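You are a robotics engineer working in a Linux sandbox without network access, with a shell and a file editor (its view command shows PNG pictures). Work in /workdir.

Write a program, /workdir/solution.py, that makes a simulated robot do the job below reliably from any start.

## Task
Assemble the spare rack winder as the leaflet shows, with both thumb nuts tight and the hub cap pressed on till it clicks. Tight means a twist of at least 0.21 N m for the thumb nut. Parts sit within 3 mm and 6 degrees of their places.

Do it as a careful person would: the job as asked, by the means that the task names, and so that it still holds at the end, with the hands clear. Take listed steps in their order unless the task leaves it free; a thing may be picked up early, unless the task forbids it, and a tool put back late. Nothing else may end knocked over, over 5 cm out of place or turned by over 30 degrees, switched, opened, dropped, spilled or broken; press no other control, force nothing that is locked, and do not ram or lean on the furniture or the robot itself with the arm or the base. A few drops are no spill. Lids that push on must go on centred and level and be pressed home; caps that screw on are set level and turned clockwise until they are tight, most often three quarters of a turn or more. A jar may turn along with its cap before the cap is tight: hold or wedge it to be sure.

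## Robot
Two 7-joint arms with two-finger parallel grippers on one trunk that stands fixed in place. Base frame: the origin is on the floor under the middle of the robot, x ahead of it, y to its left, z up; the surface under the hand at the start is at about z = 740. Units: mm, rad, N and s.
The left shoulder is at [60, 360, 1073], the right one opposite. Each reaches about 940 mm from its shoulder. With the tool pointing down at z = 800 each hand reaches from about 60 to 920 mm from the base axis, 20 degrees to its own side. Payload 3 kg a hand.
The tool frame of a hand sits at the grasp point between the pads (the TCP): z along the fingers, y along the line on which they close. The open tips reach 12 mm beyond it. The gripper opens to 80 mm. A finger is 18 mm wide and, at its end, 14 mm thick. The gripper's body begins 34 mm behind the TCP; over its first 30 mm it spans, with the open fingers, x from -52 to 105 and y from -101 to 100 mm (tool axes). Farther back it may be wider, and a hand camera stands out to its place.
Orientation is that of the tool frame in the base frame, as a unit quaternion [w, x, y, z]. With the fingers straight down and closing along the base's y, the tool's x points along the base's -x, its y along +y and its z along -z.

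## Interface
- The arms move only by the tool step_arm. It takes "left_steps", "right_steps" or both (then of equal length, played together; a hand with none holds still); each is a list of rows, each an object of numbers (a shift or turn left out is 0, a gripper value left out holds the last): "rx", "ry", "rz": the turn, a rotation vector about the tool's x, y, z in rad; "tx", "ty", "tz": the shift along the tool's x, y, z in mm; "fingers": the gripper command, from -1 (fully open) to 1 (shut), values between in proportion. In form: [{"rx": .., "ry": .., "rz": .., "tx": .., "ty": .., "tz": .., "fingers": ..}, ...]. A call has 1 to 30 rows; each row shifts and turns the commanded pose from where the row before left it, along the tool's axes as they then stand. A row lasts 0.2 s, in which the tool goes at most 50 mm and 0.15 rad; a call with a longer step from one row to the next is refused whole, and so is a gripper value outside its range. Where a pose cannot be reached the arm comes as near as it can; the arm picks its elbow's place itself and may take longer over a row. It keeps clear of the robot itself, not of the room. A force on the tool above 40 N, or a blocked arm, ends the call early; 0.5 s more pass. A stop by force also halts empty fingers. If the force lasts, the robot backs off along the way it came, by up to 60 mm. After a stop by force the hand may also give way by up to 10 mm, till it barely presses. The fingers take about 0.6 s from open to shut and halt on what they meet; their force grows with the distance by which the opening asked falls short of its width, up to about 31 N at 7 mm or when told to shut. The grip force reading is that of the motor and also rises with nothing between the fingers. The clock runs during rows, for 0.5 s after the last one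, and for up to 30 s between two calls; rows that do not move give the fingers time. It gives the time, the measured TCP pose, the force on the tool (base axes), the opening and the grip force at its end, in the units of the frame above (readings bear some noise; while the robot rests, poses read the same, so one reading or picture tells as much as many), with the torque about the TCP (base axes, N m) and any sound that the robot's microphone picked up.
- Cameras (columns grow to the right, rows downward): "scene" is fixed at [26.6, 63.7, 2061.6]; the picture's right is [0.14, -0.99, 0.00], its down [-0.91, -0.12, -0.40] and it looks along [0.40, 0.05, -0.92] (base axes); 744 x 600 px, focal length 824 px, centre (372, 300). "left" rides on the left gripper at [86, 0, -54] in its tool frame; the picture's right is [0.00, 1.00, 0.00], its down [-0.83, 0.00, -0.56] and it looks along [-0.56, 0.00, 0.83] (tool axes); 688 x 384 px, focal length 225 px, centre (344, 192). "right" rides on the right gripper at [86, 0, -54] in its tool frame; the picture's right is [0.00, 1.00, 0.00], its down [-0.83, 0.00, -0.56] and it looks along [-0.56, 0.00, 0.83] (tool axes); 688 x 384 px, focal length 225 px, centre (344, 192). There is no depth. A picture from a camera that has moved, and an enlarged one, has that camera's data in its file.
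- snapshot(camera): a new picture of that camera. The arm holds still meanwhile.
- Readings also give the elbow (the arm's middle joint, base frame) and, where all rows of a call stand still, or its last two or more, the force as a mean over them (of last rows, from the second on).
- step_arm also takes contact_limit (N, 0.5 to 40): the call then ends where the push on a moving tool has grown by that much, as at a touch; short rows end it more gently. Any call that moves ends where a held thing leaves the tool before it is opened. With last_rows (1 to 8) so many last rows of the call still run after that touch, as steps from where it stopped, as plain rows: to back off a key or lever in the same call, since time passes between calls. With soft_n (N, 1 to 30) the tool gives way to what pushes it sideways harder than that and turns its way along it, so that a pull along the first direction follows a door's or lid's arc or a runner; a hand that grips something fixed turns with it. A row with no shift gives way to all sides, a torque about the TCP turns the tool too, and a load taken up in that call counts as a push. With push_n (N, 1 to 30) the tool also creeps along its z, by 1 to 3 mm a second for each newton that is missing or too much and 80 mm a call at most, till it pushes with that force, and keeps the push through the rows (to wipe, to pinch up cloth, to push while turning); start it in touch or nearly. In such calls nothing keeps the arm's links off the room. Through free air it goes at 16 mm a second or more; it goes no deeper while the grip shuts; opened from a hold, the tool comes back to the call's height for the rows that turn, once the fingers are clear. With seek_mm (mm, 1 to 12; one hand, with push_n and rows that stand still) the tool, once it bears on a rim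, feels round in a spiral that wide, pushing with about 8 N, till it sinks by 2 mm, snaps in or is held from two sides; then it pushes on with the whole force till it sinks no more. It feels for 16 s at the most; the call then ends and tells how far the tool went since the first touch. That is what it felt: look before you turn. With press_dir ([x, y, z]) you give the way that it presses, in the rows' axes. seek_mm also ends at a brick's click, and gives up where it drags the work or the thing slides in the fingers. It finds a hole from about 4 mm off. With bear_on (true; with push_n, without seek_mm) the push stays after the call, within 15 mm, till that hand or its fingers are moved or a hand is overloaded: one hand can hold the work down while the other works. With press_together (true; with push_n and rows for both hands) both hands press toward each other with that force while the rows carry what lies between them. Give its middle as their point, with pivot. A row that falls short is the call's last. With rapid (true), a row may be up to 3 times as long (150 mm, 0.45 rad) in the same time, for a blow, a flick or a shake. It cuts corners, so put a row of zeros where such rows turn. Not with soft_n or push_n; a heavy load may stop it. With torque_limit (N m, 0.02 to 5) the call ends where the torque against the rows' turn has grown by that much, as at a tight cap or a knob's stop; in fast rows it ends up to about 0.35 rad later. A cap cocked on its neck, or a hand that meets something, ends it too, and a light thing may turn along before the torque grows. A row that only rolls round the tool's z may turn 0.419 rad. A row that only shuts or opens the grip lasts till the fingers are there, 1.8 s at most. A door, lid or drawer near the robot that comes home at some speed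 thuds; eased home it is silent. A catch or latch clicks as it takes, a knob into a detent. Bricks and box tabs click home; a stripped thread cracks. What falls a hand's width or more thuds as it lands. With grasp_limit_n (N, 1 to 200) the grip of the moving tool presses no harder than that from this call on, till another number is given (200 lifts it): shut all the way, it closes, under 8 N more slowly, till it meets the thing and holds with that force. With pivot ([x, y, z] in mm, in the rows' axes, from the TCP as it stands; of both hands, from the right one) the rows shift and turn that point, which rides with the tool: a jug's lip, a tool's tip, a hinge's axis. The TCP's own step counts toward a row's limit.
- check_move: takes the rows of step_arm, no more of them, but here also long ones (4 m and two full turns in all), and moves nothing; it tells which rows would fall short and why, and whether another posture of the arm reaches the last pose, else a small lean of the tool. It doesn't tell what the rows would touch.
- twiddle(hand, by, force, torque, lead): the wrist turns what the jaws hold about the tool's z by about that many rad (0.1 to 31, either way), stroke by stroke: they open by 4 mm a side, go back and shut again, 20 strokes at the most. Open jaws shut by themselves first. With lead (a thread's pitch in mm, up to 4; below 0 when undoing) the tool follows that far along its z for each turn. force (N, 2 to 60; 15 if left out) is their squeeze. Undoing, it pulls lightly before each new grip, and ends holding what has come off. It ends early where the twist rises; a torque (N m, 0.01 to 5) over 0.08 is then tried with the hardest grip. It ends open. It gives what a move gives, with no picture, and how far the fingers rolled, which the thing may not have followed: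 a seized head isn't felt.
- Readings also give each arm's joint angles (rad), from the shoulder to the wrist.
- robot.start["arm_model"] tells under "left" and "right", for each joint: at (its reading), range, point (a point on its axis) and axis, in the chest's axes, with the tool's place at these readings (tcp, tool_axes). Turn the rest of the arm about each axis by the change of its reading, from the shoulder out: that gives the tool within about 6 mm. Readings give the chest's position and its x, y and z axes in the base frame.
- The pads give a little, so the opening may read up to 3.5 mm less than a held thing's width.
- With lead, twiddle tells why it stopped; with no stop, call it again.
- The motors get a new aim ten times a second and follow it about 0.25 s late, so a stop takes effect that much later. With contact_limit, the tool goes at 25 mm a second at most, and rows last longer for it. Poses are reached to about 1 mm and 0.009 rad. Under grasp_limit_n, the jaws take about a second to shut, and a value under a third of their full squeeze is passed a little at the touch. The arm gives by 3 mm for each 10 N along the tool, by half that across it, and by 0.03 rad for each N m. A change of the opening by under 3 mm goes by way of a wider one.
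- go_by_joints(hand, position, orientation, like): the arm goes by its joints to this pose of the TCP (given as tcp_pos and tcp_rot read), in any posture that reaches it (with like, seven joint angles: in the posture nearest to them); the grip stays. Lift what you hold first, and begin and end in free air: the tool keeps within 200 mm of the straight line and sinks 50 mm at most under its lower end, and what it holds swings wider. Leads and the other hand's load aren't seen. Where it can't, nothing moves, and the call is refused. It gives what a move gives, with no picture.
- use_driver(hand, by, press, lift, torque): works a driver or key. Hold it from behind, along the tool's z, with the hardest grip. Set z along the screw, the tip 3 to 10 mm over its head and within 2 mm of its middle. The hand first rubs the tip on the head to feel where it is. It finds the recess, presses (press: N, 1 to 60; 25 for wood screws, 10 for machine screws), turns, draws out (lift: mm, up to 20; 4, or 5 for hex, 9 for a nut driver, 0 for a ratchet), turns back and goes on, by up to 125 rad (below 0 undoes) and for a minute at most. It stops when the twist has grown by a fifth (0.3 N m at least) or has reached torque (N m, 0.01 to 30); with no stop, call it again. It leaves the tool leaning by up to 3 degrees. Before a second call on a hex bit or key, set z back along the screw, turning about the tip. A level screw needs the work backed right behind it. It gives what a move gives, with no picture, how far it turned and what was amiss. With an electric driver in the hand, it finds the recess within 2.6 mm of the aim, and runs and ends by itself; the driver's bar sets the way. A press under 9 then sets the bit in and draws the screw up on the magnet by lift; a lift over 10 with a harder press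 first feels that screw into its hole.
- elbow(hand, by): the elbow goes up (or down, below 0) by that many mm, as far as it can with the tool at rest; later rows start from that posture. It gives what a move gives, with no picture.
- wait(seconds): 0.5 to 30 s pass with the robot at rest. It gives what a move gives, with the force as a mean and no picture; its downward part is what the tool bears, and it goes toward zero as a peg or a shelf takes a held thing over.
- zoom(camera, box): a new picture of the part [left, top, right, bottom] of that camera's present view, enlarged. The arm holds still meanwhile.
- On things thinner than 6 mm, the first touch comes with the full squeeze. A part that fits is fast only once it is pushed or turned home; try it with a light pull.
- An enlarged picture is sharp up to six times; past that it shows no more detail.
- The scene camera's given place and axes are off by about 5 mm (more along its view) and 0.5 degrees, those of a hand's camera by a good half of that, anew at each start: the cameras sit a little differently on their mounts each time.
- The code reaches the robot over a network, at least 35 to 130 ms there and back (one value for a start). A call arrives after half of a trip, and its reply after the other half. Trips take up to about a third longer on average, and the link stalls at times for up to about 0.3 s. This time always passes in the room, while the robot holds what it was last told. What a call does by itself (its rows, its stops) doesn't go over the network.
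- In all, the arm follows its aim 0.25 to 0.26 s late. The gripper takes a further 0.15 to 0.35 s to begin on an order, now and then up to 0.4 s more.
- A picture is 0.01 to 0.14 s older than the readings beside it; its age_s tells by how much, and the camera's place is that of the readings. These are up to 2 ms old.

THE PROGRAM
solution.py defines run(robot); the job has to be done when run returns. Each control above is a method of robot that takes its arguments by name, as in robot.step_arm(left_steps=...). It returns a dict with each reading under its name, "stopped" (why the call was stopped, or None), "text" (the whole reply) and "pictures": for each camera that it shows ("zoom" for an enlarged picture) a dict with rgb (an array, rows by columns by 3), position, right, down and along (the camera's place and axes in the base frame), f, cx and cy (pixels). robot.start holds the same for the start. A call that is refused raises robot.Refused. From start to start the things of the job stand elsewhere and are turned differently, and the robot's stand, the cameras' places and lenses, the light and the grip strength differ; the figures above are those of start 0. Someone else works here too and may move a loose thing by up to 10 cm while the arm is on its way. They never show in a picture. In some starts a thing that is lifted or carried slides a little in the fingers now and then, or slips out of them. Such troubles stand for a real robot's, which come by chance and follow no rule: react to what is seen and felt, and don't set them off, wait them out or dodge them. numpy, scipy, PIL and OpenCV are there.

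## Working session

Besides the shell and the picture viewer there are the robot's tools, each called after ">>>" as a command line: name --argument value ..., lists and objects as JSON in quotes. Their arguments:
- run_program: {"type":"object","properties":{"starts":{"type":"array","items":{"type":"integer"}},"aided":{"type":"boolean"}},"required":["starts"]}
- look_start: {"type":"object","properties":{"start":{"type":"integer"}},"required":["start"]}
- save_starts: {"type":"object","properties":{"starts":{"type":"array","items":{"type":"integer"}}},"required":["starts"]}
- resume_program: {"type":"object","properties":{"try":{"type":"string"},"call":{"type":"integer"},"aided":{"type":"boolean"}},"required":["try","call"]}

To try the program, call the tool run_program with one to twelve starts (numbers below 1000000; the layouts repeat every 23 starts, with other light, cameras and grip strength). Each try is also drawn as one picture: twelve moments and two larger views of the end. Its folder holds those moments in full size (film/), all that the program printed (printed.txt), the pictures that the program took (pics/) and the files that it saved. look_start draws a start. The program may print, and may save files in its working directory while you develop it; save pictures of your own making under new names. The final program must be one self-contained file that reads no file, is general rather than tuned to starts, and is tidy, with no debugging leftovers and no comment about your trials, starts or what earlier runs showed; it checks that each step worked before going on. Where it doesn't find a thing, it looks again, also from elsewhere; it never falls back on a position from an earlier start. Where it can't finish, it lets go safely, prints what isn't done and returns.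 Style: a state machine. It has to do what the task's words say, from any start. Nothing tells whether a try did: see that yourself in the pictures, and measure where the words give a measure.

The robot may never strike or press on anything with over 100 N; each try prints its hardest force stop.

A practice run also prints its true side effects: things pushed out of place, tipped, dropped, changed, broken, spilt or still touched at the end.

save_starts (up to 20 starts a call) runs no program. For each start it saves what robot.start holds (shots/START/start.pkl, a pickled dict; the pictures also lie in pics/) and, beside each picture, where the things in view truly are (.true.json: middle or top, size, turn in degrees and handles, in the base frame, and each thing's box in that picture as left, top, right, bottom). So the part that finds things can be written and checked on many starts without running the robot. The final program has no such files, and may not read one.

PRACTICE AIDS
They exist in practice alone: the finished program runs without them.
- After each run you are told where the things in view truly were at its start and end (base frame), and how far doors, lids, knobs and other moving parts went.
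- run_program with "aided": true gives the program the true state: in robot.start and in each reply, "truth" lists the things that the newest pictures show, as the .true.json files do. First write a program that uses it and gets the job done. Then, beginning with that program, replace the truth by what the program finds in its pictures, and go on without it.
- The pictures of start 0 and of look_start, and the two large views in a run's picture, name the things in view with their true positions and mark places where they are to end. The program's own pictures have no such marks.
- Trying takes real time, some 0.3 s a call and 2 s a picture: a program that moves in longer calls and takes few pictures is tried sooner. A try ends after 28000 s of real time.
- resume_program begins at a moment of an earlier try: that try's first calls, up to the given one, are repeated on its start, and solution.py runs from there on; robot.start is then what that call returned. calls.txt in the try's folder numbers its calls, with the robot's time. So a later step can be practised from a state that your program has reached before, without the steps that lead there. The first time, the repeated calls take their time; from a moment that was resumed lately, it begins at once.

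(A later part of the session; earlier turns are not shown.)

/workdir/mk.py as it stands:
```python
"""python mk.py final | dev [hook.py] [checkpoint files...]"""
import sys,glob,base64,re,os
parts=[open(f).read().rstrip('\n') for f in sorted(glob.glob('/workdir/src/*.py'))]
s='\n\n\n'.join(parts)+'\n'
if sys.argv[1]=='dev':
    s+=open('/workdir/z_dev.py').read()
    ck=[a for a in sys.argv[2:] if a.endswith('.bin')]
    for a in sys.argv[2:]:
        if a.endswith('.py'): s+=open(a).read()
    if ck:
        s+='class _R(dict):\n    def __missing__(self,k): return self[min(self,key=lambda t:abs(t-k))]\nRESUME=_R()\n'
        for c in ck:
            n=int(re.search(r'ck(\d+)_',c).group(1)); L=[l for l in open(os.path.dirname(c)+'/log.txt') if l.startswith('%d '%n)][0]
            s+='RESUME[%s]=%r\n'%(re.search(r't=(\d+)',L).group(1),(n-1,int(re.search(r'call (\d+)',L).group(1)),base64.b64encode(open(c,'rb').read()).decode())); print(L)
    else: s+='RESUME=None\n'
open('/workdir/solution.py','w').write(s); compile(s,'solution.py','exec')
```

>>> run_program --starts '[299,302,304,305,306,310,311,312,314,315,318,319]'

```text
start 299: the program ran to its end; ended at 965 s after 634 calls; force stops 0; side effects: none; picture: runs/028_start299/film.png
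truly, at the start (base frame, mm): wire drum middle [583.0, 420.0, 756.0], turned -90.0 degrees; wire drum middle [462.0, 91.0, 747.0], turned -70.0 degrees; large gear middle [438.0, 378.0, 749.0], turned 172.0 degrees; ratchet wheel middle [485.0, 225.0, 753.0], turned -115.0 degrees; small gear middle [667.0, 339.0, 759.0], turned 50.0 degrees; pawl middle [710.0, 67.0, 750.0], turned -88.0 degrees; spacer sleeve middle [500.0, -21.0, 764.0], turned 40.0 degrees; spacer sleeve middle [489.0, -82.0, 764.0], turned -28.0 degrees; cover plate middle [713.0, -190.0, 761.0], turned -90.0 degrees; crank handle middle [590.0, -113.0, 758.0], turned -102.0 degrees; thumb nut middle [773.0, 84.0, 747.0], turned 169.0 degrees; thumb nut middle [440.0, -170.0, 747.0], turned -66.0 degrees; hub cap middle [707.0, -63.0, 757.0], turned 68.0 degrees; green parts board middle [643.0, 330.0, 744.0], turned -90.0 degrees; beige parts board middle [643.0, -190.0, 755.0], turned -90.0 degrees; winder wall plate middle [618.0, 70.0, 792.0], turned -90.0 degrees
truly, at the end (base frame, mm): wire drum middle [613.0, 94.0, 755.0], turned 152.0 degrees; wire drum middle [613.0, 94.0, 769.0], turned -118.0 degrees; large gear middle [612.0, 94.0, 785.0], turned 145.0 degrees; ratchet wheel middle [612.0, 49.0, 761.0], turned -134.0 degrees; small gear middle [612.0, 49.0, 784.0], turned 28.0 degrees; pawl middle [586.0, 34.0, 758.0], turned -110.0 degrees; spacer sleeve middle [613.0, 146.0, 772.0], turned 55.0 degrees; spacer sleeve middle [612.0, 2.0, 772.0], turned -68.0 degrees; cover plate middle [612.0, 74.0, 799.0], turned -91.0 degrees; crank handle middle [637.0, 18.0, 837.0], turned -51.0 degrees; thumb nut middle [613.0, 146.0, 811.0], turned 144.0 degrees; thumb nut middle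 [612.0, 2.0, 811.0], turned -84.0 degrees; hub cap middle [612.0, 49.0, 842.0], turned 81.0 degrees; red t-shirt middle [692.0, 575.0, 776.0]; yellow t-shirt middle [706.0, -434.0, 776.0]; green parts board middle [643.0, 330.0, 744.0], turned -90.0 degrees
end: left 0 states 162 calls 634 real 1742 cpu 139

start 302: the program ran to its end; ended at 974 s after 638 calls; force stops 0; side effects: none; picture: runs/028_start302/film.png
truly, at the start (base frame, mm): wire drum middle [686.0, 320.0, 756.0], turned -143.0 degrees; wire drum middle [557.0, 305.0, 756.0], turned 87.0 degrees; large gear middle [687.0, 431.0, 758.0], turned -159.0 degrees; ratchet wheel middle [519.0, 478.0, 753.0], turned 88.0 degrees; small gear middle [489.0, 351.0, 750.0], turned 50.0 degrees; pawl middle [755.0, 353.0, 759.0], turned -36.0 degrees; spacer sleeve middle [662.0, -125.0, 773.0], turned -124.0 degrees; spacer sleeve middle [732.0, 47.0, 764.0], turned 17.0 degrees; cover plate middle [713.0, -140.0, 761.0], turned -90.0 degrees; crank handle middle [537.0, 105.0, 753.0], turned -119.0 degrees; thumb nut middle [721.0, 137.0, 747.0], turned -61.0 degrees; thumb nut middle [535.0, -18.0, 756.0], turned 58.0 degrees; hub cap middle [425.0, -177.0, 748.0], turned -103.0 degrees; beige parts board middle [643.0, -140.0, 755.0], turned -90.0 degrees; green parts board middle [650.0, 373.0, 744.0], turned -89.0 degrees; yellow t-shirt middle [706.0, -384.0, 776.0]
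truly, at the end (base frame, mm): wire drum middle [618.0, 144.0, 755.0], turned -158.0 degrees; wire drum middle [618.0, 144.0, 769.0], turned 73.0 degrees; large gear middle [618.0, 144.0, 785.0], turned 169.0 degrees; ratchet wheel middle [618.0, 99.0, 761.0], turned 45.0 degrees; small gear middle [618.0, 99.0, 784.0], turned 27.0 degrees; pawl middle [591.0, 85.0, 758.0], turned -110.0 degrees; spacer sleeve middle [617.0, 52.0, 772.0], turned -131.0 degrees; spacer sleeve middle [619.0, 196.0, 772.0], turned -42.0 degrees; cover plate middle [617.0, 124.0, 799.0], turned -91.0 degrees; crank handle middle [642.0, 67.0, 837.0], turned -52.0 degrees; thumb nut middle [619.0, 196.0, 811.0], turned -88.0 degrees; thumb nut middle [617.0, 52.0, 811.0], turned 49.0 degrees; hub cap middle [617.0, 99.0, 842.0], turned -78.0 degrees; red t-shirt middle [690.0, 624.0, 776.0]; green parts board middle [650.0, 373.0, 744.0], turned -89.0 degrees; yellow t-shirt middle [706.0, -384.0, 776.0]
The crank handle is moved to a free spot first.
end: left 0 states 167 calls 638 real 1677 cpu 134

start 304: the program ran to its end; ended at 1070 s after 701 calls; force stops 0; side effects: none; picture: runs/028_start304/film.png
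truly, at the start (base frame, mm): wire drum middle [463.0, 236.0, 747.0], turned -39.0 degrees; wire drum middle [479.0, 355.0, 747.0], turned -41.0 degrees; large gear middle [775.0, 383.0, 755.0], turned 149.0 degrees; ratchet wheel middle [467.0, 482.0, 753.0], turned 137.0 degrees; small gear middle [632.0, 260.0, 759.0], turned 58.0 degrees; pawl middle [747.0, 213.0, 759.0], turned 77.0 degrees; spacer sleeve middle [523.0, -291.0, 764.0], turned 134.0 degrees; spacer sleeve middle [648.0, -129.0, 773.0], turned 36.0 degrees; cover plate middle [713.0, -190.0, 761.0], turned -90.0 degrees; crank handle middle [541.0, 90.0, 750.0], turned 113.0 degrees; thumb nut middle [650.0, -221.0, 756.0], turned -171.0 degrees; thumb nut middle [508.0, -12.0, 747.0], turned 165.0 degrees; hub cap middle [466.0, -129.0, 748.0], turned 72.0 degrees; beige parts board middle [643.0, -190.0, 755.0], turned -90.0 degrees; yellow t-shirt middle [706.0, -434.0, 776.0]; green parts board middle [643.0, 330.0, 744.0], turned -90.0 degrees
truly, at the end (base frame, mm): wire drum middle [614.0, 90.0, 769.0], turned -50.0 degrees; wire drum middle [615.0, 90.0, 755.0], turned 6.0 degrees; large gear middle [614.0, 90.0, 785.0], turned 116.0 degrees; ratchet wheel middle [615.0, 46.0, 761.0], turned 90.0 degrees; small gear middle [615.0, 46.0, 784.0], turned 45.0 degrees; pawl middle [589.0, 30.0, 758.0], turned -109.0 degrees; spacer sleeve middle [616.0, -2.0, 772.0], turned 149.0 degrees; spacer sleeve middle [614.0, 142.0, 772.0], turned 54.0 degrees; cover plate middle [614.0, 71.0, 799.0], turned -89.0 degrees; crank handle middle [640.0, 14.0, 837.0], turned -51.0 degrees; thumb nut middle [615.0, -2.0, 811.0], turned -172.0 degrees; thumb nut middle [613.0, 142.0, 811.0],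 turned 141.0 degrees; hub cap middle [615.0, 45.0, 842.0], turned 85.0 degrees; red t-shirt middle [690.0, 574.0, 776.0]; yellow t-shirt middle [706.0, -434.0, 776.0]; white wash tub middle [698.0, 578.0, 762.0], turned 90.0 degrees
align: the hand met something on its way down
The crank handle is not where it seemed to be.
end: left 0 states 170 calls 701 real 1843 cpu 155

start 305: the program ran to its end; ended at 991 s after 627 calls; force stops 0; side effects: none; picture: runs/028_start305/film.png
truly, at the start (base frame, mm): wire drum middle [795.0, 453.0, 756.0], turned 120.0 degrees; wire drum middle [687.0, 446.0, 756.0], turned -99.0 degrees; large gear middle [483.0, 406.0, 749.0], turned -51.0 degrees; ratchet wheel middle [846.0, 375.0, 753.0], turned -130.0 degrees; small gear middle [649.0, 292.0, 759.0], turned 121.0 degrees; pawl middle [810.0, 128.0, 750.0], turned -57.0 degrees; spacer sleeve middle [552.0, -104.0, 748.0], turned 92.0 degrees; spacer sleeve middle [641.0, -116.0, 773.0], turned 67.0 degrees; cover plate middle [763.0, -140.0, 761.0], turned -90.0 degrees; crank handle middle [471.0, 147.0, 750.0], turned 40.0 degrees; thumb nut middle [516.0, 81.0, 747.0], turned 14.0 degrees; thumb nut middle [584.0, -217.0, 756.0], turned -82.0 degrees; hub cap middle [817.0, 36.0, 748.0], turned -71.0 degrees; beige parts board middle [693.0, -140.0, 755.0], turned -90.0 degrees; green parts board middle [693.0, 380.0, 744.0], turned -90.0 degrees; yellow t-shirt middle [756.0, -384.0, 776.0]
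truly, at the end (base frame, mm): wire drum middle [666.0, 142.0, 755.0], turned -17.0 degrees; wire drum middle [666.0, 143.0, 769.0], turned 127.0 degrees; large gear middle [666.0, 143.0, 785.0], turned -83.0 degrees; ratchet wheel middle [666.0, 98.0, 761.0], turned -149.0 degrees; small gear middle [666.0, 97.0, 784.0], turned 104.0 degrees; pawl middle [639.0, 83.0, 758.0], turned -110.0 degrees; spacer sleeve middle [666.0, 195.0, 772.0], turned 175.0 degrees; spacer sleeve middle [665.0, 51.0, 772.0], turned 72.0 degrees; cover plate middle [666.0, 123.0, 799.0], turned -91.0 degrees; crank handle middle [691.0, 66.0, 837.0], turned -51.0 degrees; thumb nut middle [667.0, 195.0, 811.0], turned 4.0 degrees; thumb nut middle [665.0, 51.0, 811.0], turned -95.0 degrees; hub cap middle [666.0, 98.0, 842.0], turned -64.0 degrees; green parts board middle [693.0, 380.0, 744.0], turned -90.0 degrees; red t-shirt middle [740.0, 624.0, 776.0]
end: left 0 states 159 calls 627 real 1643 cpu 128

start 306: the program ran to its end; ended at 1346 s after 839 calls; force stops 0; side effects: none; picture: runs/028_start306/film.png
truly, at the start (base frame, mm): wire drum middle [750.0, 252.0, 756.0], turned 136.0 degrees; wire drum middle [587.0, 319.0, 747.0], turned 113.0 degrees; large gear middle [918.0, 381.0, 749.0], turned -142.0 degrees; ratchet wheel middle [581.0, 21.0, 753.0], turned 133.0 degrees; small gear middle [602.0, 155.0, 750.0], turned -153.0 degrees; pawl middle [828.0, 182.0, 745.0], turned -3.0 degrees; spacer sleeve middle [831.0, 79.0, 764.0], turned 90.0 degrees; spacer sleeve middle [599.0, -68.0, 764.0], turned 161.0 degrees; cover plate middle [813.0, -190.0, 761.0], turned -90.0 degrees; crank handle middle [619.0, -226.0, 754.0],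 turned 36.0 degrees; thumb nut middle [674.0, -78.0, 756.0], turned -67.0 degrees; thumb nut middle [775.0, -71.0, 756.0], turned 92.0 degrees; hub cap middle [759.0, -204.0, 757.0], turned -99.0 degrees; winder wall plate middle [718.0, 70.0, 792.0], turned -90.0 degrees; green parts board middle [743.0, 330.0, 744.0], turned -90.0 degrees; beige parts board middle [743.0, -190.0, 755.0], turned -90.0 degrees
truly, at the end (base frame, mm): wire drum middle [716.0, 96.0, 769.0], turned 120.0 degrees; wire drum middle [715.0, 96.0, 755.0], turned 53.0 degrees; large gear middle [715.0, 96.0, 785.0], turned -165.0 degrees; ratchet wheel middle [716.0, 51.0, 761.0], turned 137.0 degrees; small gear middle [716.0, 51.0, 784.0], turned -162.0 degrees; pawl middle [689.0, 36.0, 758.0], turned -110.0 degrees; spacer sleeve middle [716.0, 148.0, 772.0], turned 87.0 degrees; spacer sleeve middle [716.0, 4.0, 772.0], turned 152.0 degrees; cover plate middle [716.0, 77.0, 799.0], turned -90.0 degrees; crank handle middle [742.0, 20.0, 837.0], turned -50.0 degrees; thumb nut middle [716.0, 4.0, 811.0], turned -86.0 degrees; thumb nut middle [716.0, 148.0, 811.0], turned 41.0 degrees; hub cap middle [716.0, 51.0, 842.0], turned -78.0 degrees
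The pawl is pushed to where it can be gripped.
The pawl is pushed to where it can be gripped.
The wire drum is moved to a free spot first.
grasp: the left arm was stopped: stopped in row 4 (left hand): the held thing left the tool; the commanded pose is now the measured one
The wire drum has slipped out of the fingers.
The wire drum does not show under the hand.
The large gear is pushed to where it can be gripped.
carry: the thumb nut is no longer in the fingers
The thumb nut has slipped out of the fingers.
recover: the right arm was stopped: stopped in row 1 (right hand): the held thing left the tool; the commanded pose is now the measured one
end: left 0 states 216 calls 839 real 2143 cpu 204

start 310: the program ran to its end; ended at 976 s after 621 calls; force stops 0; side effects: none; picture: runs/028_start310/film.png
truly, at the start (base frame, mm): wire drum middle [582.0, 408.0, 756.0], turned 165.0 degrees; wire drum middle [511.0, 132.0, 747.0], turned -33.0 degrees; large gear middle [690.0, 454.0, 758.0], turned -90.0 degrees; ratchet wheel middle [779.0, 388.0, 753.0], turned -123.0 degrees; small gear middle [586.0, 285.0, 759.0], turned 63.0 degrees; pawl middle [384.0, 380.0, 750.0], turned 9.0 degrees; spacer sleeve middle [747.0, 45.0, 764.0], turned -73.0 degrees; spacer sleeve middle [762.0, -165.0, 764.0], turned 61.0 degrees; cover plate middle [713.0, -140.0, 761.0], turned -90.0 degrees; crank handle middle [582.0, -250.0, 758.0], turned -157.0 degrees; thumb nut middle [714.0, 143.0, 747.0], turned 165.0 degrees; thumb nut middle [524.0, -155.0, 751.0], turned -151.0 degrees; hub cap middle [478.0, -61.0, 748.0], turned -6.0 degrees; green parts board middle [640.0, 376.0, 744.0], turned -90.0 degrees; beige parts board middle [643.0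, -140.0, 755.0], turned -90.0 degrees; yellow t-shirt middle [706.0, -384.0, 776.0]
truly, at the end (base frame, mm): wire drum middle [616.0, 140.0, 755.0], turned 178.0 degrees; wire drum middle [616.0, 140.0, 769.0], turned -48.0 degrees; large gear middle [616.0, 140.0, 785.0], turned -146.0 degrees; ratchet wheel middle [616.0, 95.0, 761.0], turned -148.0 degrees; small gear middle [616.0, 95.0, 784.0], turned 43.0 degrees; pawl middle [590.0, 81.0, 758.0], turned -109.0 degrees; spacer sleeve middle [617.0, 192.0, 772.0], turned -90.0 degrees; spacer sleeve middle [615.0, 49.0, 772.0], turned 79.0 degrees; cover plate middle [616.0, 121.0, 799.0], turned -90.0 degrees; crank handle middle [641.0, 64.0, 837.0], turned -51.0 degrees; thumb nut middle [617.0, 192.0, 811.0], turned 146.0 degrees; thumb nut middle [616.0, 48.0, 811.0], turned -149.0 degrees; hub cap middle [616.0, 95.0, 842.0], turned 20.0 degrees; green parts board middle [640.0, 376.0, 744.0], turned -90.0 degrees; red t-shirt middle [690.0, 624.0, 776.0]; yellow t-shirt middle [706.0, -384.0, 776.0]
end: left 0 states 163 calls 621 real 1620 cpu 128

start 311: the program ran to its end; ended at 1078 s after 659 calls; force stops 0; side effects: none; picture: runs/028_start311/film.png
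truly, at the start (base frame, mm): wire drum middle [786.0, 322.0, 756.0], turned 83.0 degrees; wire drum middle [586.0, 344.0, 747.0], turned -95.0 degrees; large gear middle [883.0, 456.0, 755.0], turned 95.0 degrees; ratchet wheel middle [834.0, 177.0, 753.0], turned -121.0 degrees; small gear middle [843.0, 382.0, 759.0], turned -64.0 degrees; pawl middle [834.0, 53.0, 750.0], turned -39.0 degrees; spacer sleeve middle [588.0, 118.0, 764.0], turned -78.0 degrees; spacer sleeve middle [604.0, -140.0, 748.0], turned -92.0 degrees; cover plate middle [813.0, -140.0, 761.0], turned -90.0 degrees; crank handle middle [738.0, -79.0, 784.0], turned -90.0 degrees; thumb nut middle [621.0, -68.0, 749.0], turned -134.0 degrees; thumb nut middle [829.0, -21.0, 756.0], turned -30.0 degrees; hub cap middle [558.0, -156.0, 748.0], turned -15.0 degrees; beige parts board middle [743.0, -140.0, 755.0], turned -90.0 degrees; yellow t-shirt middle [806.0, -384.0, 776.0]; blue wash tub middle [798.0, -388.0, 762.0], turned 90.0 degrees
truly, at the end (base frame, mm): wire drum middle [715.0, 148.0, 769.0], turned 60.0 degrees; wire drum middle [715.0, 148.0, 755.0], turned -130.0 degrees; large gear middle [715.0, 148.0, 785.0], turned 32.0 degrees; ratchet wheel middle [713.0, 104.0, 761.0], turned -89.0 degrees; small gear middle [712.0, 104.0, 784.0], turned -85.0 degrees; pawl middle [685.0, 90.0, 758.0], turned -114.0 degrees; spacer sleeve middle [718.0, 201.0, 772.0], turned -30.0 degrees; spacer sleeve middle [710.0, 57.0, 772.0], turned 154.0 degrees; cover plate middle [714.0, 129.0, 799.0], turned -93.0 degrees; crank handle middle [736.0, 71.0, 837.0], turned -54.0 degrees; thumb nut middle [710.0, 57.0, 811.0], turned -131.0 degrees; thumb nut middle [718.0, 200.0,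 811.0], turned 8.0 degrees; hub cap middle [712.0, 104.0, 842.0], turned 8.0 degrees
The ratchet wheel does not show under the hand.
The ratchet wheel is not where it seemed to be.
end: left 0 states 165 calls 659 real 1815 cpu 153

start 312: the program ran to its end; ended at 1060 s after 678 calls; force stops 0; side effects: none; picture: runs/028_start312/film.png
truly, at the start (base frame, mm): wire drum middle [763.0, 433.0, 756.0], turned 155.0 degrees; wire drum middle [491.0, 434.0, 747.0], turned 100.0 degrees; large gear middle [553.0, 346.0, 754.0], turned 15.0 degrees; ratchet wheel middle [787.0, 165.0, 753.0], turned 105.0 degrees; small gear middle [858.0, 370.0, 750.0], turned -62.0 degrees; pawl middle [516.0, 279.0, 750.0], turned 175.0 degrees; spacer sleeve middle [855.0, -187.0, 764.0], turned -51.0 degrees; spacer sleeve middle [782.0, -253.0, 773.0], turned 83.0 degrees; cover plate middle [763.0, -140.0, 761.0], turned -90.0 degrees; crank handle middle [578.0, -164.0, 755.0], turned 163.0 degrees; thumb nut middle [769.0, 64.0, 747.0], turned 15.0 degrees; thumb nut middle [515.0, 186.0, 747.0], turned -63.0 degrees; hub cap middle [496.0, -235.0, 748.0], turned 179.0 degrees; winder wall plate middle [668.0, 120.0, 792.0], turned -90.0 degrees; beige parts board middle [693.0, -140.0, 755.0], turned -90.0 degrees; yellow t-shirt middle [756.0, -384.0, 776.0]
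truly, at the end (base frame, mm): wire drum middle [672.0, 145.0, 769.0], turned 32.0 degrees; wire drum middle [672.0, 145.0, 755.0], turned 71.0 degrees; large gear middle [672.0, 145.0, 785.0], turned -12.0 degrees; ratchet wheel middle [671.0, 100.0, 761.0], turned 91.0 degrees; small gear middle [671.0, 100.0, 784.0], turned -85.0 degrees; pawl middle [644.0, 86.0, 758.0], turned -110.0 degrees; spacer sleeve middle [673.0, 197.0, 772.0], turned 29.0 degrees; spacer sleeve middle [669.0, 54.0, 772.0], turned -155.0 degrees; cover plate middle [671.0, 126.0, 799.0], turned -91.0 degrees; crank handle middle [695.0, 68.0, 837.0], turned -52.0 degrees; thumb nut middle [669.0, 53.0, 811.0], turned 4.0 degrees; thumb nut middle [673.0, 197.0, 811.0], turned -71.0 degrees; hub cap middle [671.0, 100.0, 842.0], turned -151.0 degrees; green parts board middle [693.0, 380.0, 744.0], turned -90.0 degrees; red t-shirt middle [740.0, 624.0, 776.0]
end: left 0 states 166 calls 678 real 1796 cpu 135

start 314: the program ran to its end; ended at 1059 s after 678 calls; force stops 0; side effects: none; picture: runs/028_start314/film.png
truly, at the start (base frame, mm): wire drum middle [614.0, 301.0, 756.0], turned -94.0 degrees; wire drum middle [727.0, 195.0, 747.0], turned -137.0 degrees; large gear middle [698.0, 293.0, 758.0], turned -174.0 degrees; ratchet wheel middle [475.0, 252.0, 753.0], turned 49.0 degrees; small gear middle [521.0, 65.0, 750.0], turned -40.0 degrees; pawl middle [718.0, 362.0, 759.0], turned 34.0 degrees; spacer sleeve middle [762.0, -244.0, 764.0], turned 140.0 degrees; spacer sleeve middle [762.0, -167.0, 764.0], turned 107.0 degrees; cover plate middle [713.0, -140.0, 761.0], turned -90.0 degrees; crank handle middle [646.0, 17.0, 753.0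], turned -166.0 degrees; thumb nut middle [449.0, -172.0, 747.0], turned -19.0 degrees; thumb nut middle [541.0, -31.0, 756.0], turned -13.0 degrees; hub cap middle [586.0, -57.0, 757.0], turned -76.0 degrees; beige parts board middle [643.0, -140.0, 755.0], turned -90.0 degrees; yellow t-shirt middle [706.0, -384.0, 776.0]; blue wash tub middle [698.0, -388.0, 762.0], turned 90.0 degrees
truly, at the end (base frame, mm): wire drum middle [614.0, 140.0, 755.0], turned -113.0 degrees; wire drum middle [614.0, 140.0, 769.0], turned -64.0 degrees; large gear middle [614.0, 140.0, 785.0], turned 176.0 degrees; ratchet wheel middle [613.0, 95.0, 761.0], turned 31.0 degrees; small gear middle [613.0, 94.0, 784.0], turned -41.0 degrees; pawl middle [586.0, 80.0, 758.0], turned -111.0 degrees; spacer sleeve middle [611.0, 48.0, 772.0], turned -98.0 degrees; spacer sleeve middle [614.0, 192.0, 772.0], turned 114.0 degrees; cover plate middle [613.0, 120.0, 799.0], turned -91.0 degrees; crank handle middle [637.0, 63.0, 837.0], turned -52.0 degrees; thumb nut middle [612.0, 48.0, 811.0], turned -21.0 degrees; thumb nut middle [615.0, 192.0, 811.0], turned -10.0 degrees; hub cap middle [613.0, 95.0, 842.0], turned -57.0 degrees; green parts board middle [643.0, 380.0, 744.0], turned -90.0 degrees; red t-shirt middle [690.0, 624.0, 776.0]; white wash tub middle [698.0, 628.0, 762.0], turned 90.0 degrees
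The ratchet wheel does not show under the hand.
The ratchet wheel is not where it seemed to be.
The crank handle is moved to a free spot first.
end: left 0 states 173 calls 678 real 1808 cpu 161

start 315: the program ran to its end; ended at 988 s after 619 calls; force stops 0; side effects: none; picture: runs/028_start315/film.png
truly, at the start (base frame, mm): wire drum middle [619.0, 360.0, 756.0], turned 59.0 degrees; wire drum middle [521.0, 280.0, 753.0], turned -112.0 degrees; large gear middle [776.0, 329.0, 755.0], turned 150.0 degrees; ratchet wheel middle [750.0, 9.0, 753.0], turned -11.0 degrees; small gear middle [687.0, 343.0, 759.0], turned 142.0 degrees; pawl middle [769.0, 205.0, 750.0], turned 103.0 degrees; spacer sleeve middle [482.0, -215.0, 764.0], turned -39.0 degrees; spacer sleeve middle [703.0, -54.0, 764.0], turned -145.0 degrees; cover plate middle [713.0, -240.0, 761.0], turned -90.0 degrees; crank handle middle [700.0, 148.0, 754.0], turned 159.0 degrees; thumb nut middle [504.0, -34.0, 747.0], turned -164.0 degrees; thumb nut middle [460.0, -130.0, 747.0], turned 105.0 degrees; hub cap middle [535.0, -281.0, 757.0], turned -138.0 degrees; beige parts board middle [643.0, -240.0, 755.0], turned -90.0 degrees; winder wall plate middle [618.0, 20.0, 792.0], turned -90.0 degrees; green parts board middle [643.0, 280.0, 744.0], turned -90.0 degrees
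truly, at the end (base frame, mm): wire drum middle [618.0, 37.0, 755.0], turned -30.0 degrees; wire drum middle [618.0, 37.0, 769.0], turned 173.0 degrees; large gear middle [618.0, 37.0, 785.0], turned 129.0 degrees; ratchet wheel middle [618.0, -8.0, 761.0], turned -7.0 degrees; small gear middle [617.0, -8.0, 784.0], turned 82.0 degrees; pawl middle [591.0, -23.0, 758.0], turned -112.0 degrees; spacer sleeve middle [616.0, -55.0, 772.0], turned -42.0 degrees; spacer sleeve middle [619.0, 88.0, 772.0], turned -127.0 degrees; cover plate middle [618.0, 17.0, 799.0], turned -91.0 degrees; crank handle middle [642.0, -40.0, 837.0], turned -52.0 degrees; thumb nut middle [619.0, 89.0, 811.0], turned 174.0 degrees; thumb nut middle [617.0, -55.0, 811.0], turned 80.0 degrees; hub cap middle [617.0, -8.0, 842.0], turned -121.0 degrees; red t-shirt middle [690.0, 524.0, 776.0]; yellow t-shirt middle [706.0, -484.0, 776.0]; blue wash tub middle [698.0, -488.0, 762.0], turned 90.0 degrees
The crank handle is not where it seemed to be.
end: left 0 states 162 calls 619 real 1597 cpu 133

start 318: the program ran to its end; ended at 1033 s after 663 calls; force stops 0; side effects: none; picture: runs/028_start318/film.png
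truly, at the start (base frame, mm): wire drum middle [406.0, 465.0, 747.0], turned -32.0 degrees; wire drum middle [702.0, 280.0, 756.0], turned 162.0 degrees; large gear middle [567.0, 246.0, 758.0], turned -101.0 degrees; ratchet wheel middle [462.0, 147.0, 753.0], turned -122.0 degrees; small gear middle [714.0, 124.0, 750.0], turned 10.0 degrees; pawl middle [491.0, 286.0, 750.0], turned 158.0 degrees; spacer sleeve middle [439.0, -88.0, 764.0], turned 109.0 degrees; spacer sleeve middle [507.0, -358.0, 764.0], turned -45.0 degrees; cover plate middle [713.0, -190.0, 761.0], turned -90.0 degrees; crank handle middle [632.0, -153.0, 784.0], turned -32.0 degrees; thumb nut middle [531.0, -43.0, 747.0], turned 126.0 degrees; thumb nut middle [474.0, 73.0, 747.0], turned 54.0 degrees; hub cap middle [523.0, -169.0, 750.0], turned 89.0 degrees; green parts board middle [643.0, 330.0, 744.0], turned -90.0 degrees; beige parts board middle [643.0, -190.0, 755.0], turned -90.0 degrees; winder wall plate middle [618.0, 70.0, 792.0], turned -90.0 degrees
truly, at the end (base frame, mm): wire drum middle [617.0, 97.0, 755.0], turned -33.0 degrees; wire drum middle [617.0, 97.0, 769.0], turned 132.0 degrees; large gear middle [616.0, 97.0, 785.0], turned -119.0 degrees; ratchet wheel middle [616.0, 52.0, 761.0], turned -135.0 degrees; small gear middle [616.0, 52.0, 784.0], turned 9.0 degrees; pawl middle [589.0, 37.0, 758.0], turned -112.0 degrees; spacer sleeve middle [618.0, 149.0, 772.0], turned 133.0 degrees; spacer sleeve middle [614.0, 5.0, 772.0], turned -14.0 degrees; cover plate middle [616.0, 77.0, 799.0], turned -92.0 degrees; crank handle middle [640.0, 20.0, 837.0], turned -52.0 degrees; thumb nut middle [614.0, 5.0, 811.0], turned 111.0 degrees; thumb nut middle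 [618.0, 149.0, 811.0], turned 40.0 degrees; hub cap middle [615.0, 52.0, 842.0], turned 51.0 degrees; red t-shirt middle [690.0, 574.0, 776.0]; yellow t-shirt middle [706.0, -434.0, 776.0]; white wash tub middle [698.0, 578.0, 762.0], turned 90.0 degrees
end: left 0 states 167 calls 663 real 1779 cpu 170

start 319: the program ran to its end; ended at 1069 s after 656 calls; force stops 0; side effects: none; picture: runs/028_start319/film.png
truly, at the start (base frame, mm): wire drum middle [536.0, 154.0, 756.0], turned 14.0 degrees; wire drum middle [640.0, 138.0, 756.0], turned 105.0 degrees; large gear middle [445.0, 250.0, 749.0], turned 145.0 degrees; ratchet wheel middle [818.0, 231.0, 753.0], turned -47.0 degrees; small gear middle [746.0, 133.0, 759.0], turned -9.0 degrees; pawl middle [700.0, 282.0, 759.0], turned -138.0 degrees; spacer sleeve middle [414.0, -192.0, 764.0], turned -115.0 degrees; spacer sleeve middle [466.0, -210.0, 764.0], turned -143.0 degrees; cover plate middle [713.0, -290.0, 761.0], turned -90.0 degrees; crank handle middle [504.0, 13.0, 749.0], turned 131.0 degrees; thumb nut middle [792.0, -331.0, 747.0], turned -30.0 degrees; thumb nut middle [524.0, -387.0, 749.0], turned -54.0 degrees; hub cap middle [573.0, -315.0, 757.0], turned 106.0 degrees; beige parts board middle [643.0, -290.0, 755.0], turned -90.0 degrees; green parts board middle [643.0, 230.0, 744.0], turned -90.0 degrees; winder wall plate middle [618.0, -30.0, 792.0], turned -90.0 degrees
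truly, at the end (base frame, mm): wire drum middle [622.0, -8.0, 755.0], turned -1.0 degrees; wire drum middle [621.0, -7.0, 769.0], turned 89.0 degrees; large gear middle [622.0, -8.0, 785.0], turned 121.0 degrees; ratchet wheel middle [621.0, -52.0, 761.0], turned -73.0 degrees; small gear middle [620.0, -52.0, 784.0], turned -23.0 degrees; pawl middle [594.0, -67.0, 758.0], turned -111.0 degrees; spacer sleeve middle [622.0, 44.0, 772.0], turned -84.0 degrees; spacer sleeve middle [620.0, -100.0, 772.0], turned -71.0 degrees; cover plate middle [621.0, -28.0, 799.0], turned -91.0 degrees; crank handle middle [646.0, -84.0, 837.0], turned -52.0 degrees; thumb nut middle [622.0, 44.0, 811.0], turned -16.0 degrees; thumb nut middle [620.0, -100.0, 811.0], turned -50.0 degrees; hub cap middle [621.0, -53.0, 842.0], turned 122.0 degrees; red t-shirt middle [690.0, 474.0, 776.0]; yellow t-shirt middle [706.0, -534.0, 776.0]; blue wash tub middle [698.0, -538.0, 762.0], turned 90.0 degrees
end: left 0 states 169 calls 656 real 1783 cpu 173
```

```bash
cd /workdir && cp -r src old/src_028 && for r in runs/028_*; do echo $r $(grep -c "fastened True" $r/log.txt) $(grep -c "fastened False" $r/log.txt) $(grep -c "heard.*snap" $r/log.txt) "| heard:" $(grep "heard" $r/log.txt | grep -v snap | sort | uniq -c | cut -c1-80); grep "    Tz" $r/log.txt | awk '{m=0; for(i=2;i<=NF;i++) if($i>m) m=$i; printf "  n=%d max=%s last=%s %s %s;", NF-1,m,$(NF-2),$(NF-1),$NF} END{print ""}'; done; python mk.py final; wc solution.py
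```

```text
runs/028_start299 3 0 1 | heard:
  n=17 max=0.36 last=0.34 0.28 0.36;  n=16 max=0.39 last=0.33 0.26 0.39;
runs/028_start302 3 0 1 | heard:
  n=18 max=0.40 last=0.34 0.40 0.35;  n=17 max=0.42 last=0.30 0.27 0.42;
runs/028_start304 3 0 1 | heard:
  n=17 max=0.37 last=0.28 0.31 0.37;  n=16 max=0.41 last=0.34 0.36 0.41;
runs/028_start305 3 0 1 | heard:
  n=17 max=0.47 last=0.31 0.23 0.47;  n=21 max=0.50 last=0.25 0.35 0.50;
runs/028_start306 3 0 1 | heard:
  n=21 max=0.38 last=0.26 0.38 0.36;  n=19 max=0.36 last=0.35 0.36 0.31;
runs/028_start310 3 0 1 | heard:
  n=14 max=0.43 last=0.37 0.36 0.43;  n=8 max=0.49 last=0.24 0.30 0.49;
runs/028_start311 3 0 1 | heard:
  n=14 max=0.39 last=0.34 0.34 0.39;  n=16 max=0.38 last=0.33 0.33 0.38;
runs/028_start312 3 0 1 | heard:
  n=10 max=0.38 last=0.34 0.38 0.32;  n=17 max=0.47 last=0.28 0.36 0.47;
runs/028_start314 3 0 1 | heard:
  n=23 max=0.46 last=0.38 0.39 0.46;  n=8 max=0.50 last=0.20 0.33 0.50;
runs/028_start315 3 0 1 | heard:
  n=9 max=0.44 last=0.27 0.36 0.44;  n=9 max=0.43 last=0.37 0.29 0.43;
runs/028_start318 3 0 1 | heard:
  n=21 max=0.40 last=0.30 0.31 0.40;  n=9 max=0.46 last=0.21 0.32 0.46;
runs/028_start319 3 0 1 | heard:
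  n=7 max=0.40 last=0.31 0.28 0.40;  n=21 max=0.48 last=0.33 0.45 0.48;
  2518  14691 123142 solution.py
```

View /workdir/runs/028_start306/film.png

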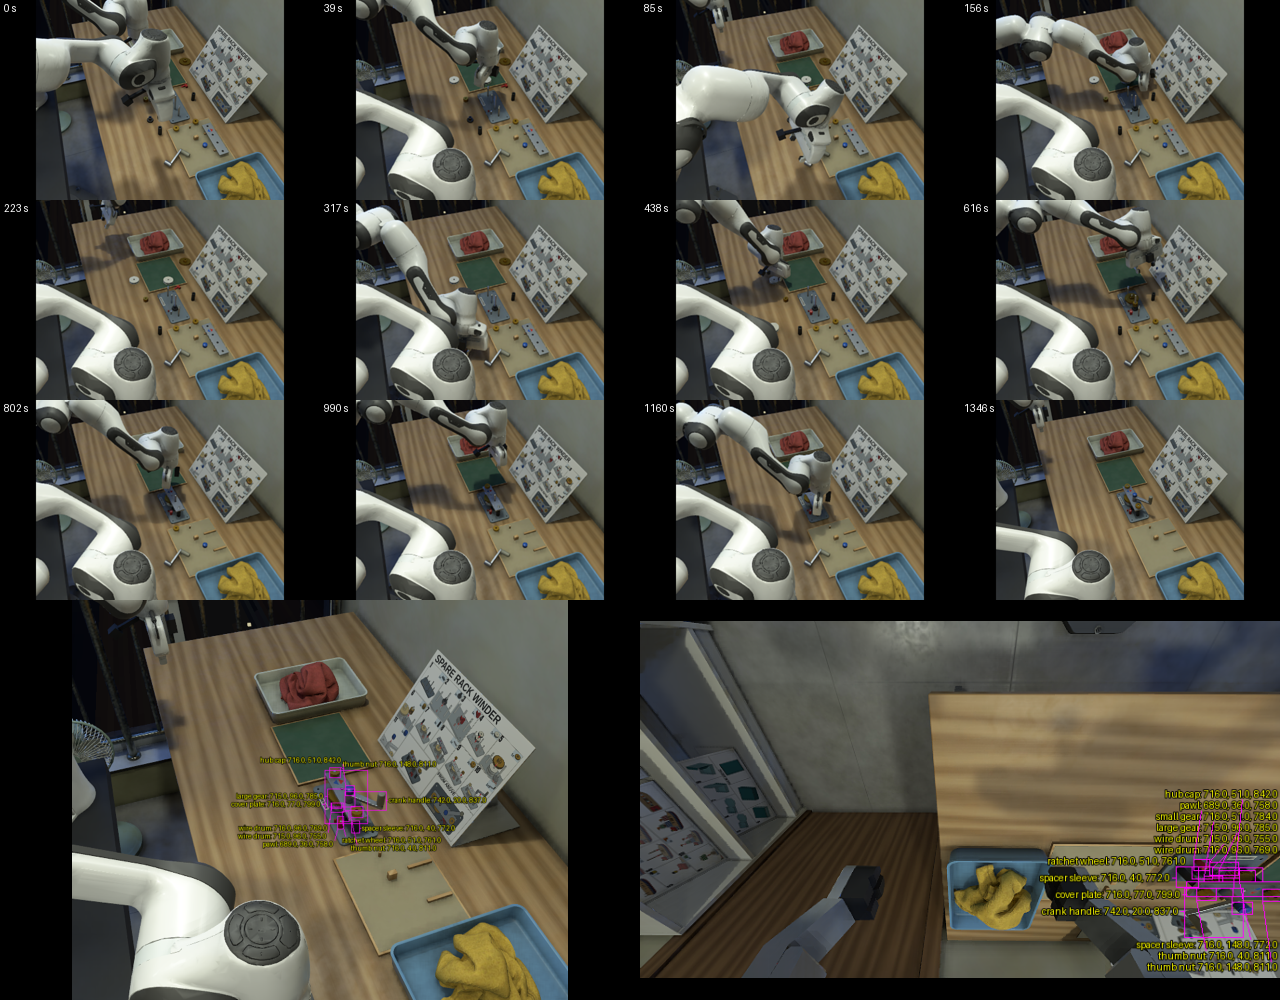

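```bash
cd /workdir && n=$(grep -n "hand met something" runs/028_start304/log.txt | cut -d: -f1); sed -n "$((n-22)),$((n+25))p" runs/028_start304/log.txt | cut -c1-220; echo ------; n=$(grep -n "thumb nut is no longer" runs/028_start306/log.txt | cut -d: -f1); sed -n "$((n-14)),$((n+25))p" runs/028_start306/log.txt | cut -c1-220
```

```text
    at [-73.3   0.8  19.4] t[ 0.6 -0.4] y105.3 F [2.8 3.7 0.6]
76 RELEASE [spacer sleeve on the left stud] call 258 t=413 real 568
77 CHECK [spacer sleeve on the left stud] call 260 t=416 real 572
    plate p264 moved [-0.2  0.1] yaw -90.18 m0.74
    mounted p263 [-72.    0.    8.9] t[-0. -0.] y0.5 L0.84 0.2s
78 ADVANCE [spacer sleeve on the left stud] call 264 t=425 real 582
  >> In place: spacer sleeve on the left stud.
79 CHOOSE [spacer sleeve on the right stud] call 264 t=425 real 582
80 INSPECT [spacer sleeve on the right stud] call 264 t=425 real 586
    examine p269 spacer sleeve [ 523.4 -290.7  739.9] t[-0.  -0.2] y0.2 off 0.7 L1.29 1.1s
81 PLAN [spacer sleeve on the right stud] call 269 t=436 real 597
    grasp right c0 lean0 op34 h0 [ 523. -291.  783.] tilt0 tw41 st388 
82 GRASP [spacer sleeve on the right stud] call 270 t=436 real 602
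    loose p272 [-0.3  0.1] L1.34
    settle 2 [-0.1 -0.3  0.9] 0.3
83 CARRY [spacer sleeve on the right stud] call 277 t=447 real 610
    held p278 d [-0.7 -0.3  0.1] r [0.1 0.5 0.2] L1.32 op17.4 0.6s
    placing c7 [617.  -3. 818.] tilt0 tw32 st576 part [617.4  -2.2 776.2] t[-0.  0.] y14.8
84 ALIGN [spacer sleeve on the right stud] call 280 t=452 real 617
    held p281 d [-0.1  0.1  0.1] r [-0.1  0.3  0.1] L1.24 op17.4 0.7s
    plate p282 moved [0.8 0. ] yaw -89.95 m0.80
    stop: stopped in row 5 (right hand): the force on the tool changed by as much as was asked; the commanded pose now l [619.3  -0.4 857.9] [0.3 0.2 0.4]
  >> align: the hand met something on its way down
85 RECOVER [spacer sleeve on the right stud] call 284 t=455 real 625
86 CARRY [spacer sleeve on the right stud] call 286 t=458 real 630
    held p287 d [ 0.1  0.  -0.1] r [-0.  -0.1  0.1] L1.26 op17.4 0.6s
    placing c7 [618.  -3. 818.] tilt1 tw33 st576 part [618.4  -2.2 776.1] t[-0.  0.] y15.1
87 ALIGN [spacer sleeve on the right stud] call 289 t=460 real 636
    held p290 d [ 0.1 -0.  -0. ] r [0.1 0.2 0.1] L1.23 op17.4 0.6s
    plate p291 moved [-0.5 -0. ] yaw -89.90 m0.79
    settle 2 [ 0.1 -0.6 -0.2] 0.0
88 INSERT [spacer sleeve on the right stud] call 295 t=465 real 644
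    at [71.4  0.  35.8] t[ 0.3 -0.3] y104.9 F [-0.6  5.2  0.9]
89 RELEASE [spacer sleeve on the right stud] call 296 t=468 real 649
90 CHECK [spacer sleeve on the right stud] call 298 t=471 real 653
    plate p301 moved [ 0.4 -0.1] yaw -90.05 m0.77
    mounted p300 [72.   0.1  8.3] t[-0.   0.1] y2.4 L0.75 0.2s
91 ADVANCE [spacer sleeve on the right stud] call 301 t=473 real 657
  >> In place: spacer sleeve on the right stud.
92 CHOOSE [pawl on the pin] call 301 t=473 real 657
93 CHECK [pawl on the pin] call 301 t=473 real 657
    plate p304 moved [-0.3 -0.2] yaw -90.04 m0.79
    mounted p303 [ 50.  -29.9   8.8] t[-0.   0.1] y159.0 L0.76 0.5s
94 ADVANCE [pawl on the pin] call 304 t=475 real 663
  >> In place: pawl on the pin.
95 CHOOSE [cover plate on the sleeves] call 304 t=475 real 663
96 INSPECT [cover plate on the sleeves] call 304 t=475 real 672
    examine p308 cover plate [ 713.2 -190.   757. ] t[ 0.1 -0.1] y-90.0 off 1.1 L1.18 2.9s
------
    plate p591 moved [ 0.2 -0.2] yaw -89.58 m0.80
    mounted p590 [-72.    0.   63.8] t[-0.  0.] y1.6 L0.69 0.2s
160 ADVANCE [thumb nut on the left stud] call 591 t=940 real 1488
  >> In place: thumb nut on the left stud.
161 CHOOSE [thumb nut on the right stud] call 591 t=940 real 1488
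162 INSPECT [thumb nut on the right stud] call 591 t=940 real 1488
    examine p596 thumb nut [674.3 -77.9 748.9] t[-0.4 -0.1] y-1.9 off 0.7 L1.11 0.8s
    examine p596 small gear [672.3 -70.1 759.9] t97 y11.8 off 3.8 L0.49 2.0s
163 PLAN [thumb nut on the right stud] call 596 t=951 real 1505
    grasp right c2 lean0 op43 h0 [674. -78. 766.] tilt0 tw-45 st595 
164 GRASP [thumb nut on the right stud] call 597 t=951 real 1510
    loose p599 [-0.2 -0.1] L1.03
    settle 0 [0.4 0.4 0. ] 0.3
165 CARRY [thumb nut on the right stud] call 602 t=962 real 1519
  >> carry: the thumb nut is no longer in the fingers
166 RECOVER [thumb nut on the right stud] call 602 t=962 real 1519
  >> The thumb nut has slipped out of the fingers.
    stop: stopped in row 1 (right hand): the held thing left the tool; the commanded pose is now the measured one [674.4 -79.1 805.8] [ 0.3 -0.6  0.7]
  >> recover: the right arm was stopped: stopped in row 1 (right hand): the held thing left the tool; the commanded pose is now the measured one
167 RECOVER [thumb nut on the right stud] call 604 t=964 real 1521
168 CHOOSE [thumb nut on the right stud] call 606 t=967 real 1524
169 SURVEY [thumb nut on the right stud] call 606 t=967 real 1524
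    found 1s cap [ 759 -204] t7 1.20, handle [ 620 -226] t87 0.89, nut [674 -78] t1 1.30 MISSING []
170 CHOOSE [thumb nut on the right stud] call 631 t=1003 real 1572
171 INSPECT [thumb nut on the right stud] call 631 t=1003 real 1572
    examine p636 thumb nut [673.9 -78.6 749.4] t[-0.4  0.8] y-4.9 off 1.1 L1.10 1.0s
    examine p636 small gear [661.5 -79.4 759. ] t90 y94.1 off 3.9 L0.44 2.0s
172 PLAN [thumb nut on the right stud] call 636 t=1015 real 1591
    grasp right c2 lean0 op43 h0 [674. -78. 767.] tilt0 tw30 st594 
173 GRASP [thumb nut on the right stud] call 637 t=1015 real 1596
    loose p639 [-0.1 -0.3] L1.08
    settle 1 [ 0.1 -0.5  0.2] 0.6
174 CARRY [thumb nut on the right stud] call 643 t=1029 real 1606
    held p644 d [-0.1 -0.1  0.2] r [-0.5 -0.5  0.3] L0.86 op26.7 0.5s
    placing c2 [716.   4. 828.] tilt0 tw31 st664 part [716.7   3.7 809.5] t[ 0. -0.] y0.4
175 ALIGN [thumb nut on the right stud] call 646 t=1032 real 1612
    held p647 d [-0.3  0.1  0.2] r [-0.2 -0.2  0.1] L0.86 op26.7 0.6s
    plate p648 moved [ 0.5 -0.6] yaw -89.47 m0.81
    settle 4 [-0.1  0.4  0.4] 0.1
176 INSERT [thumb nut on the right stud] call 652 t=1037 real 1621
```

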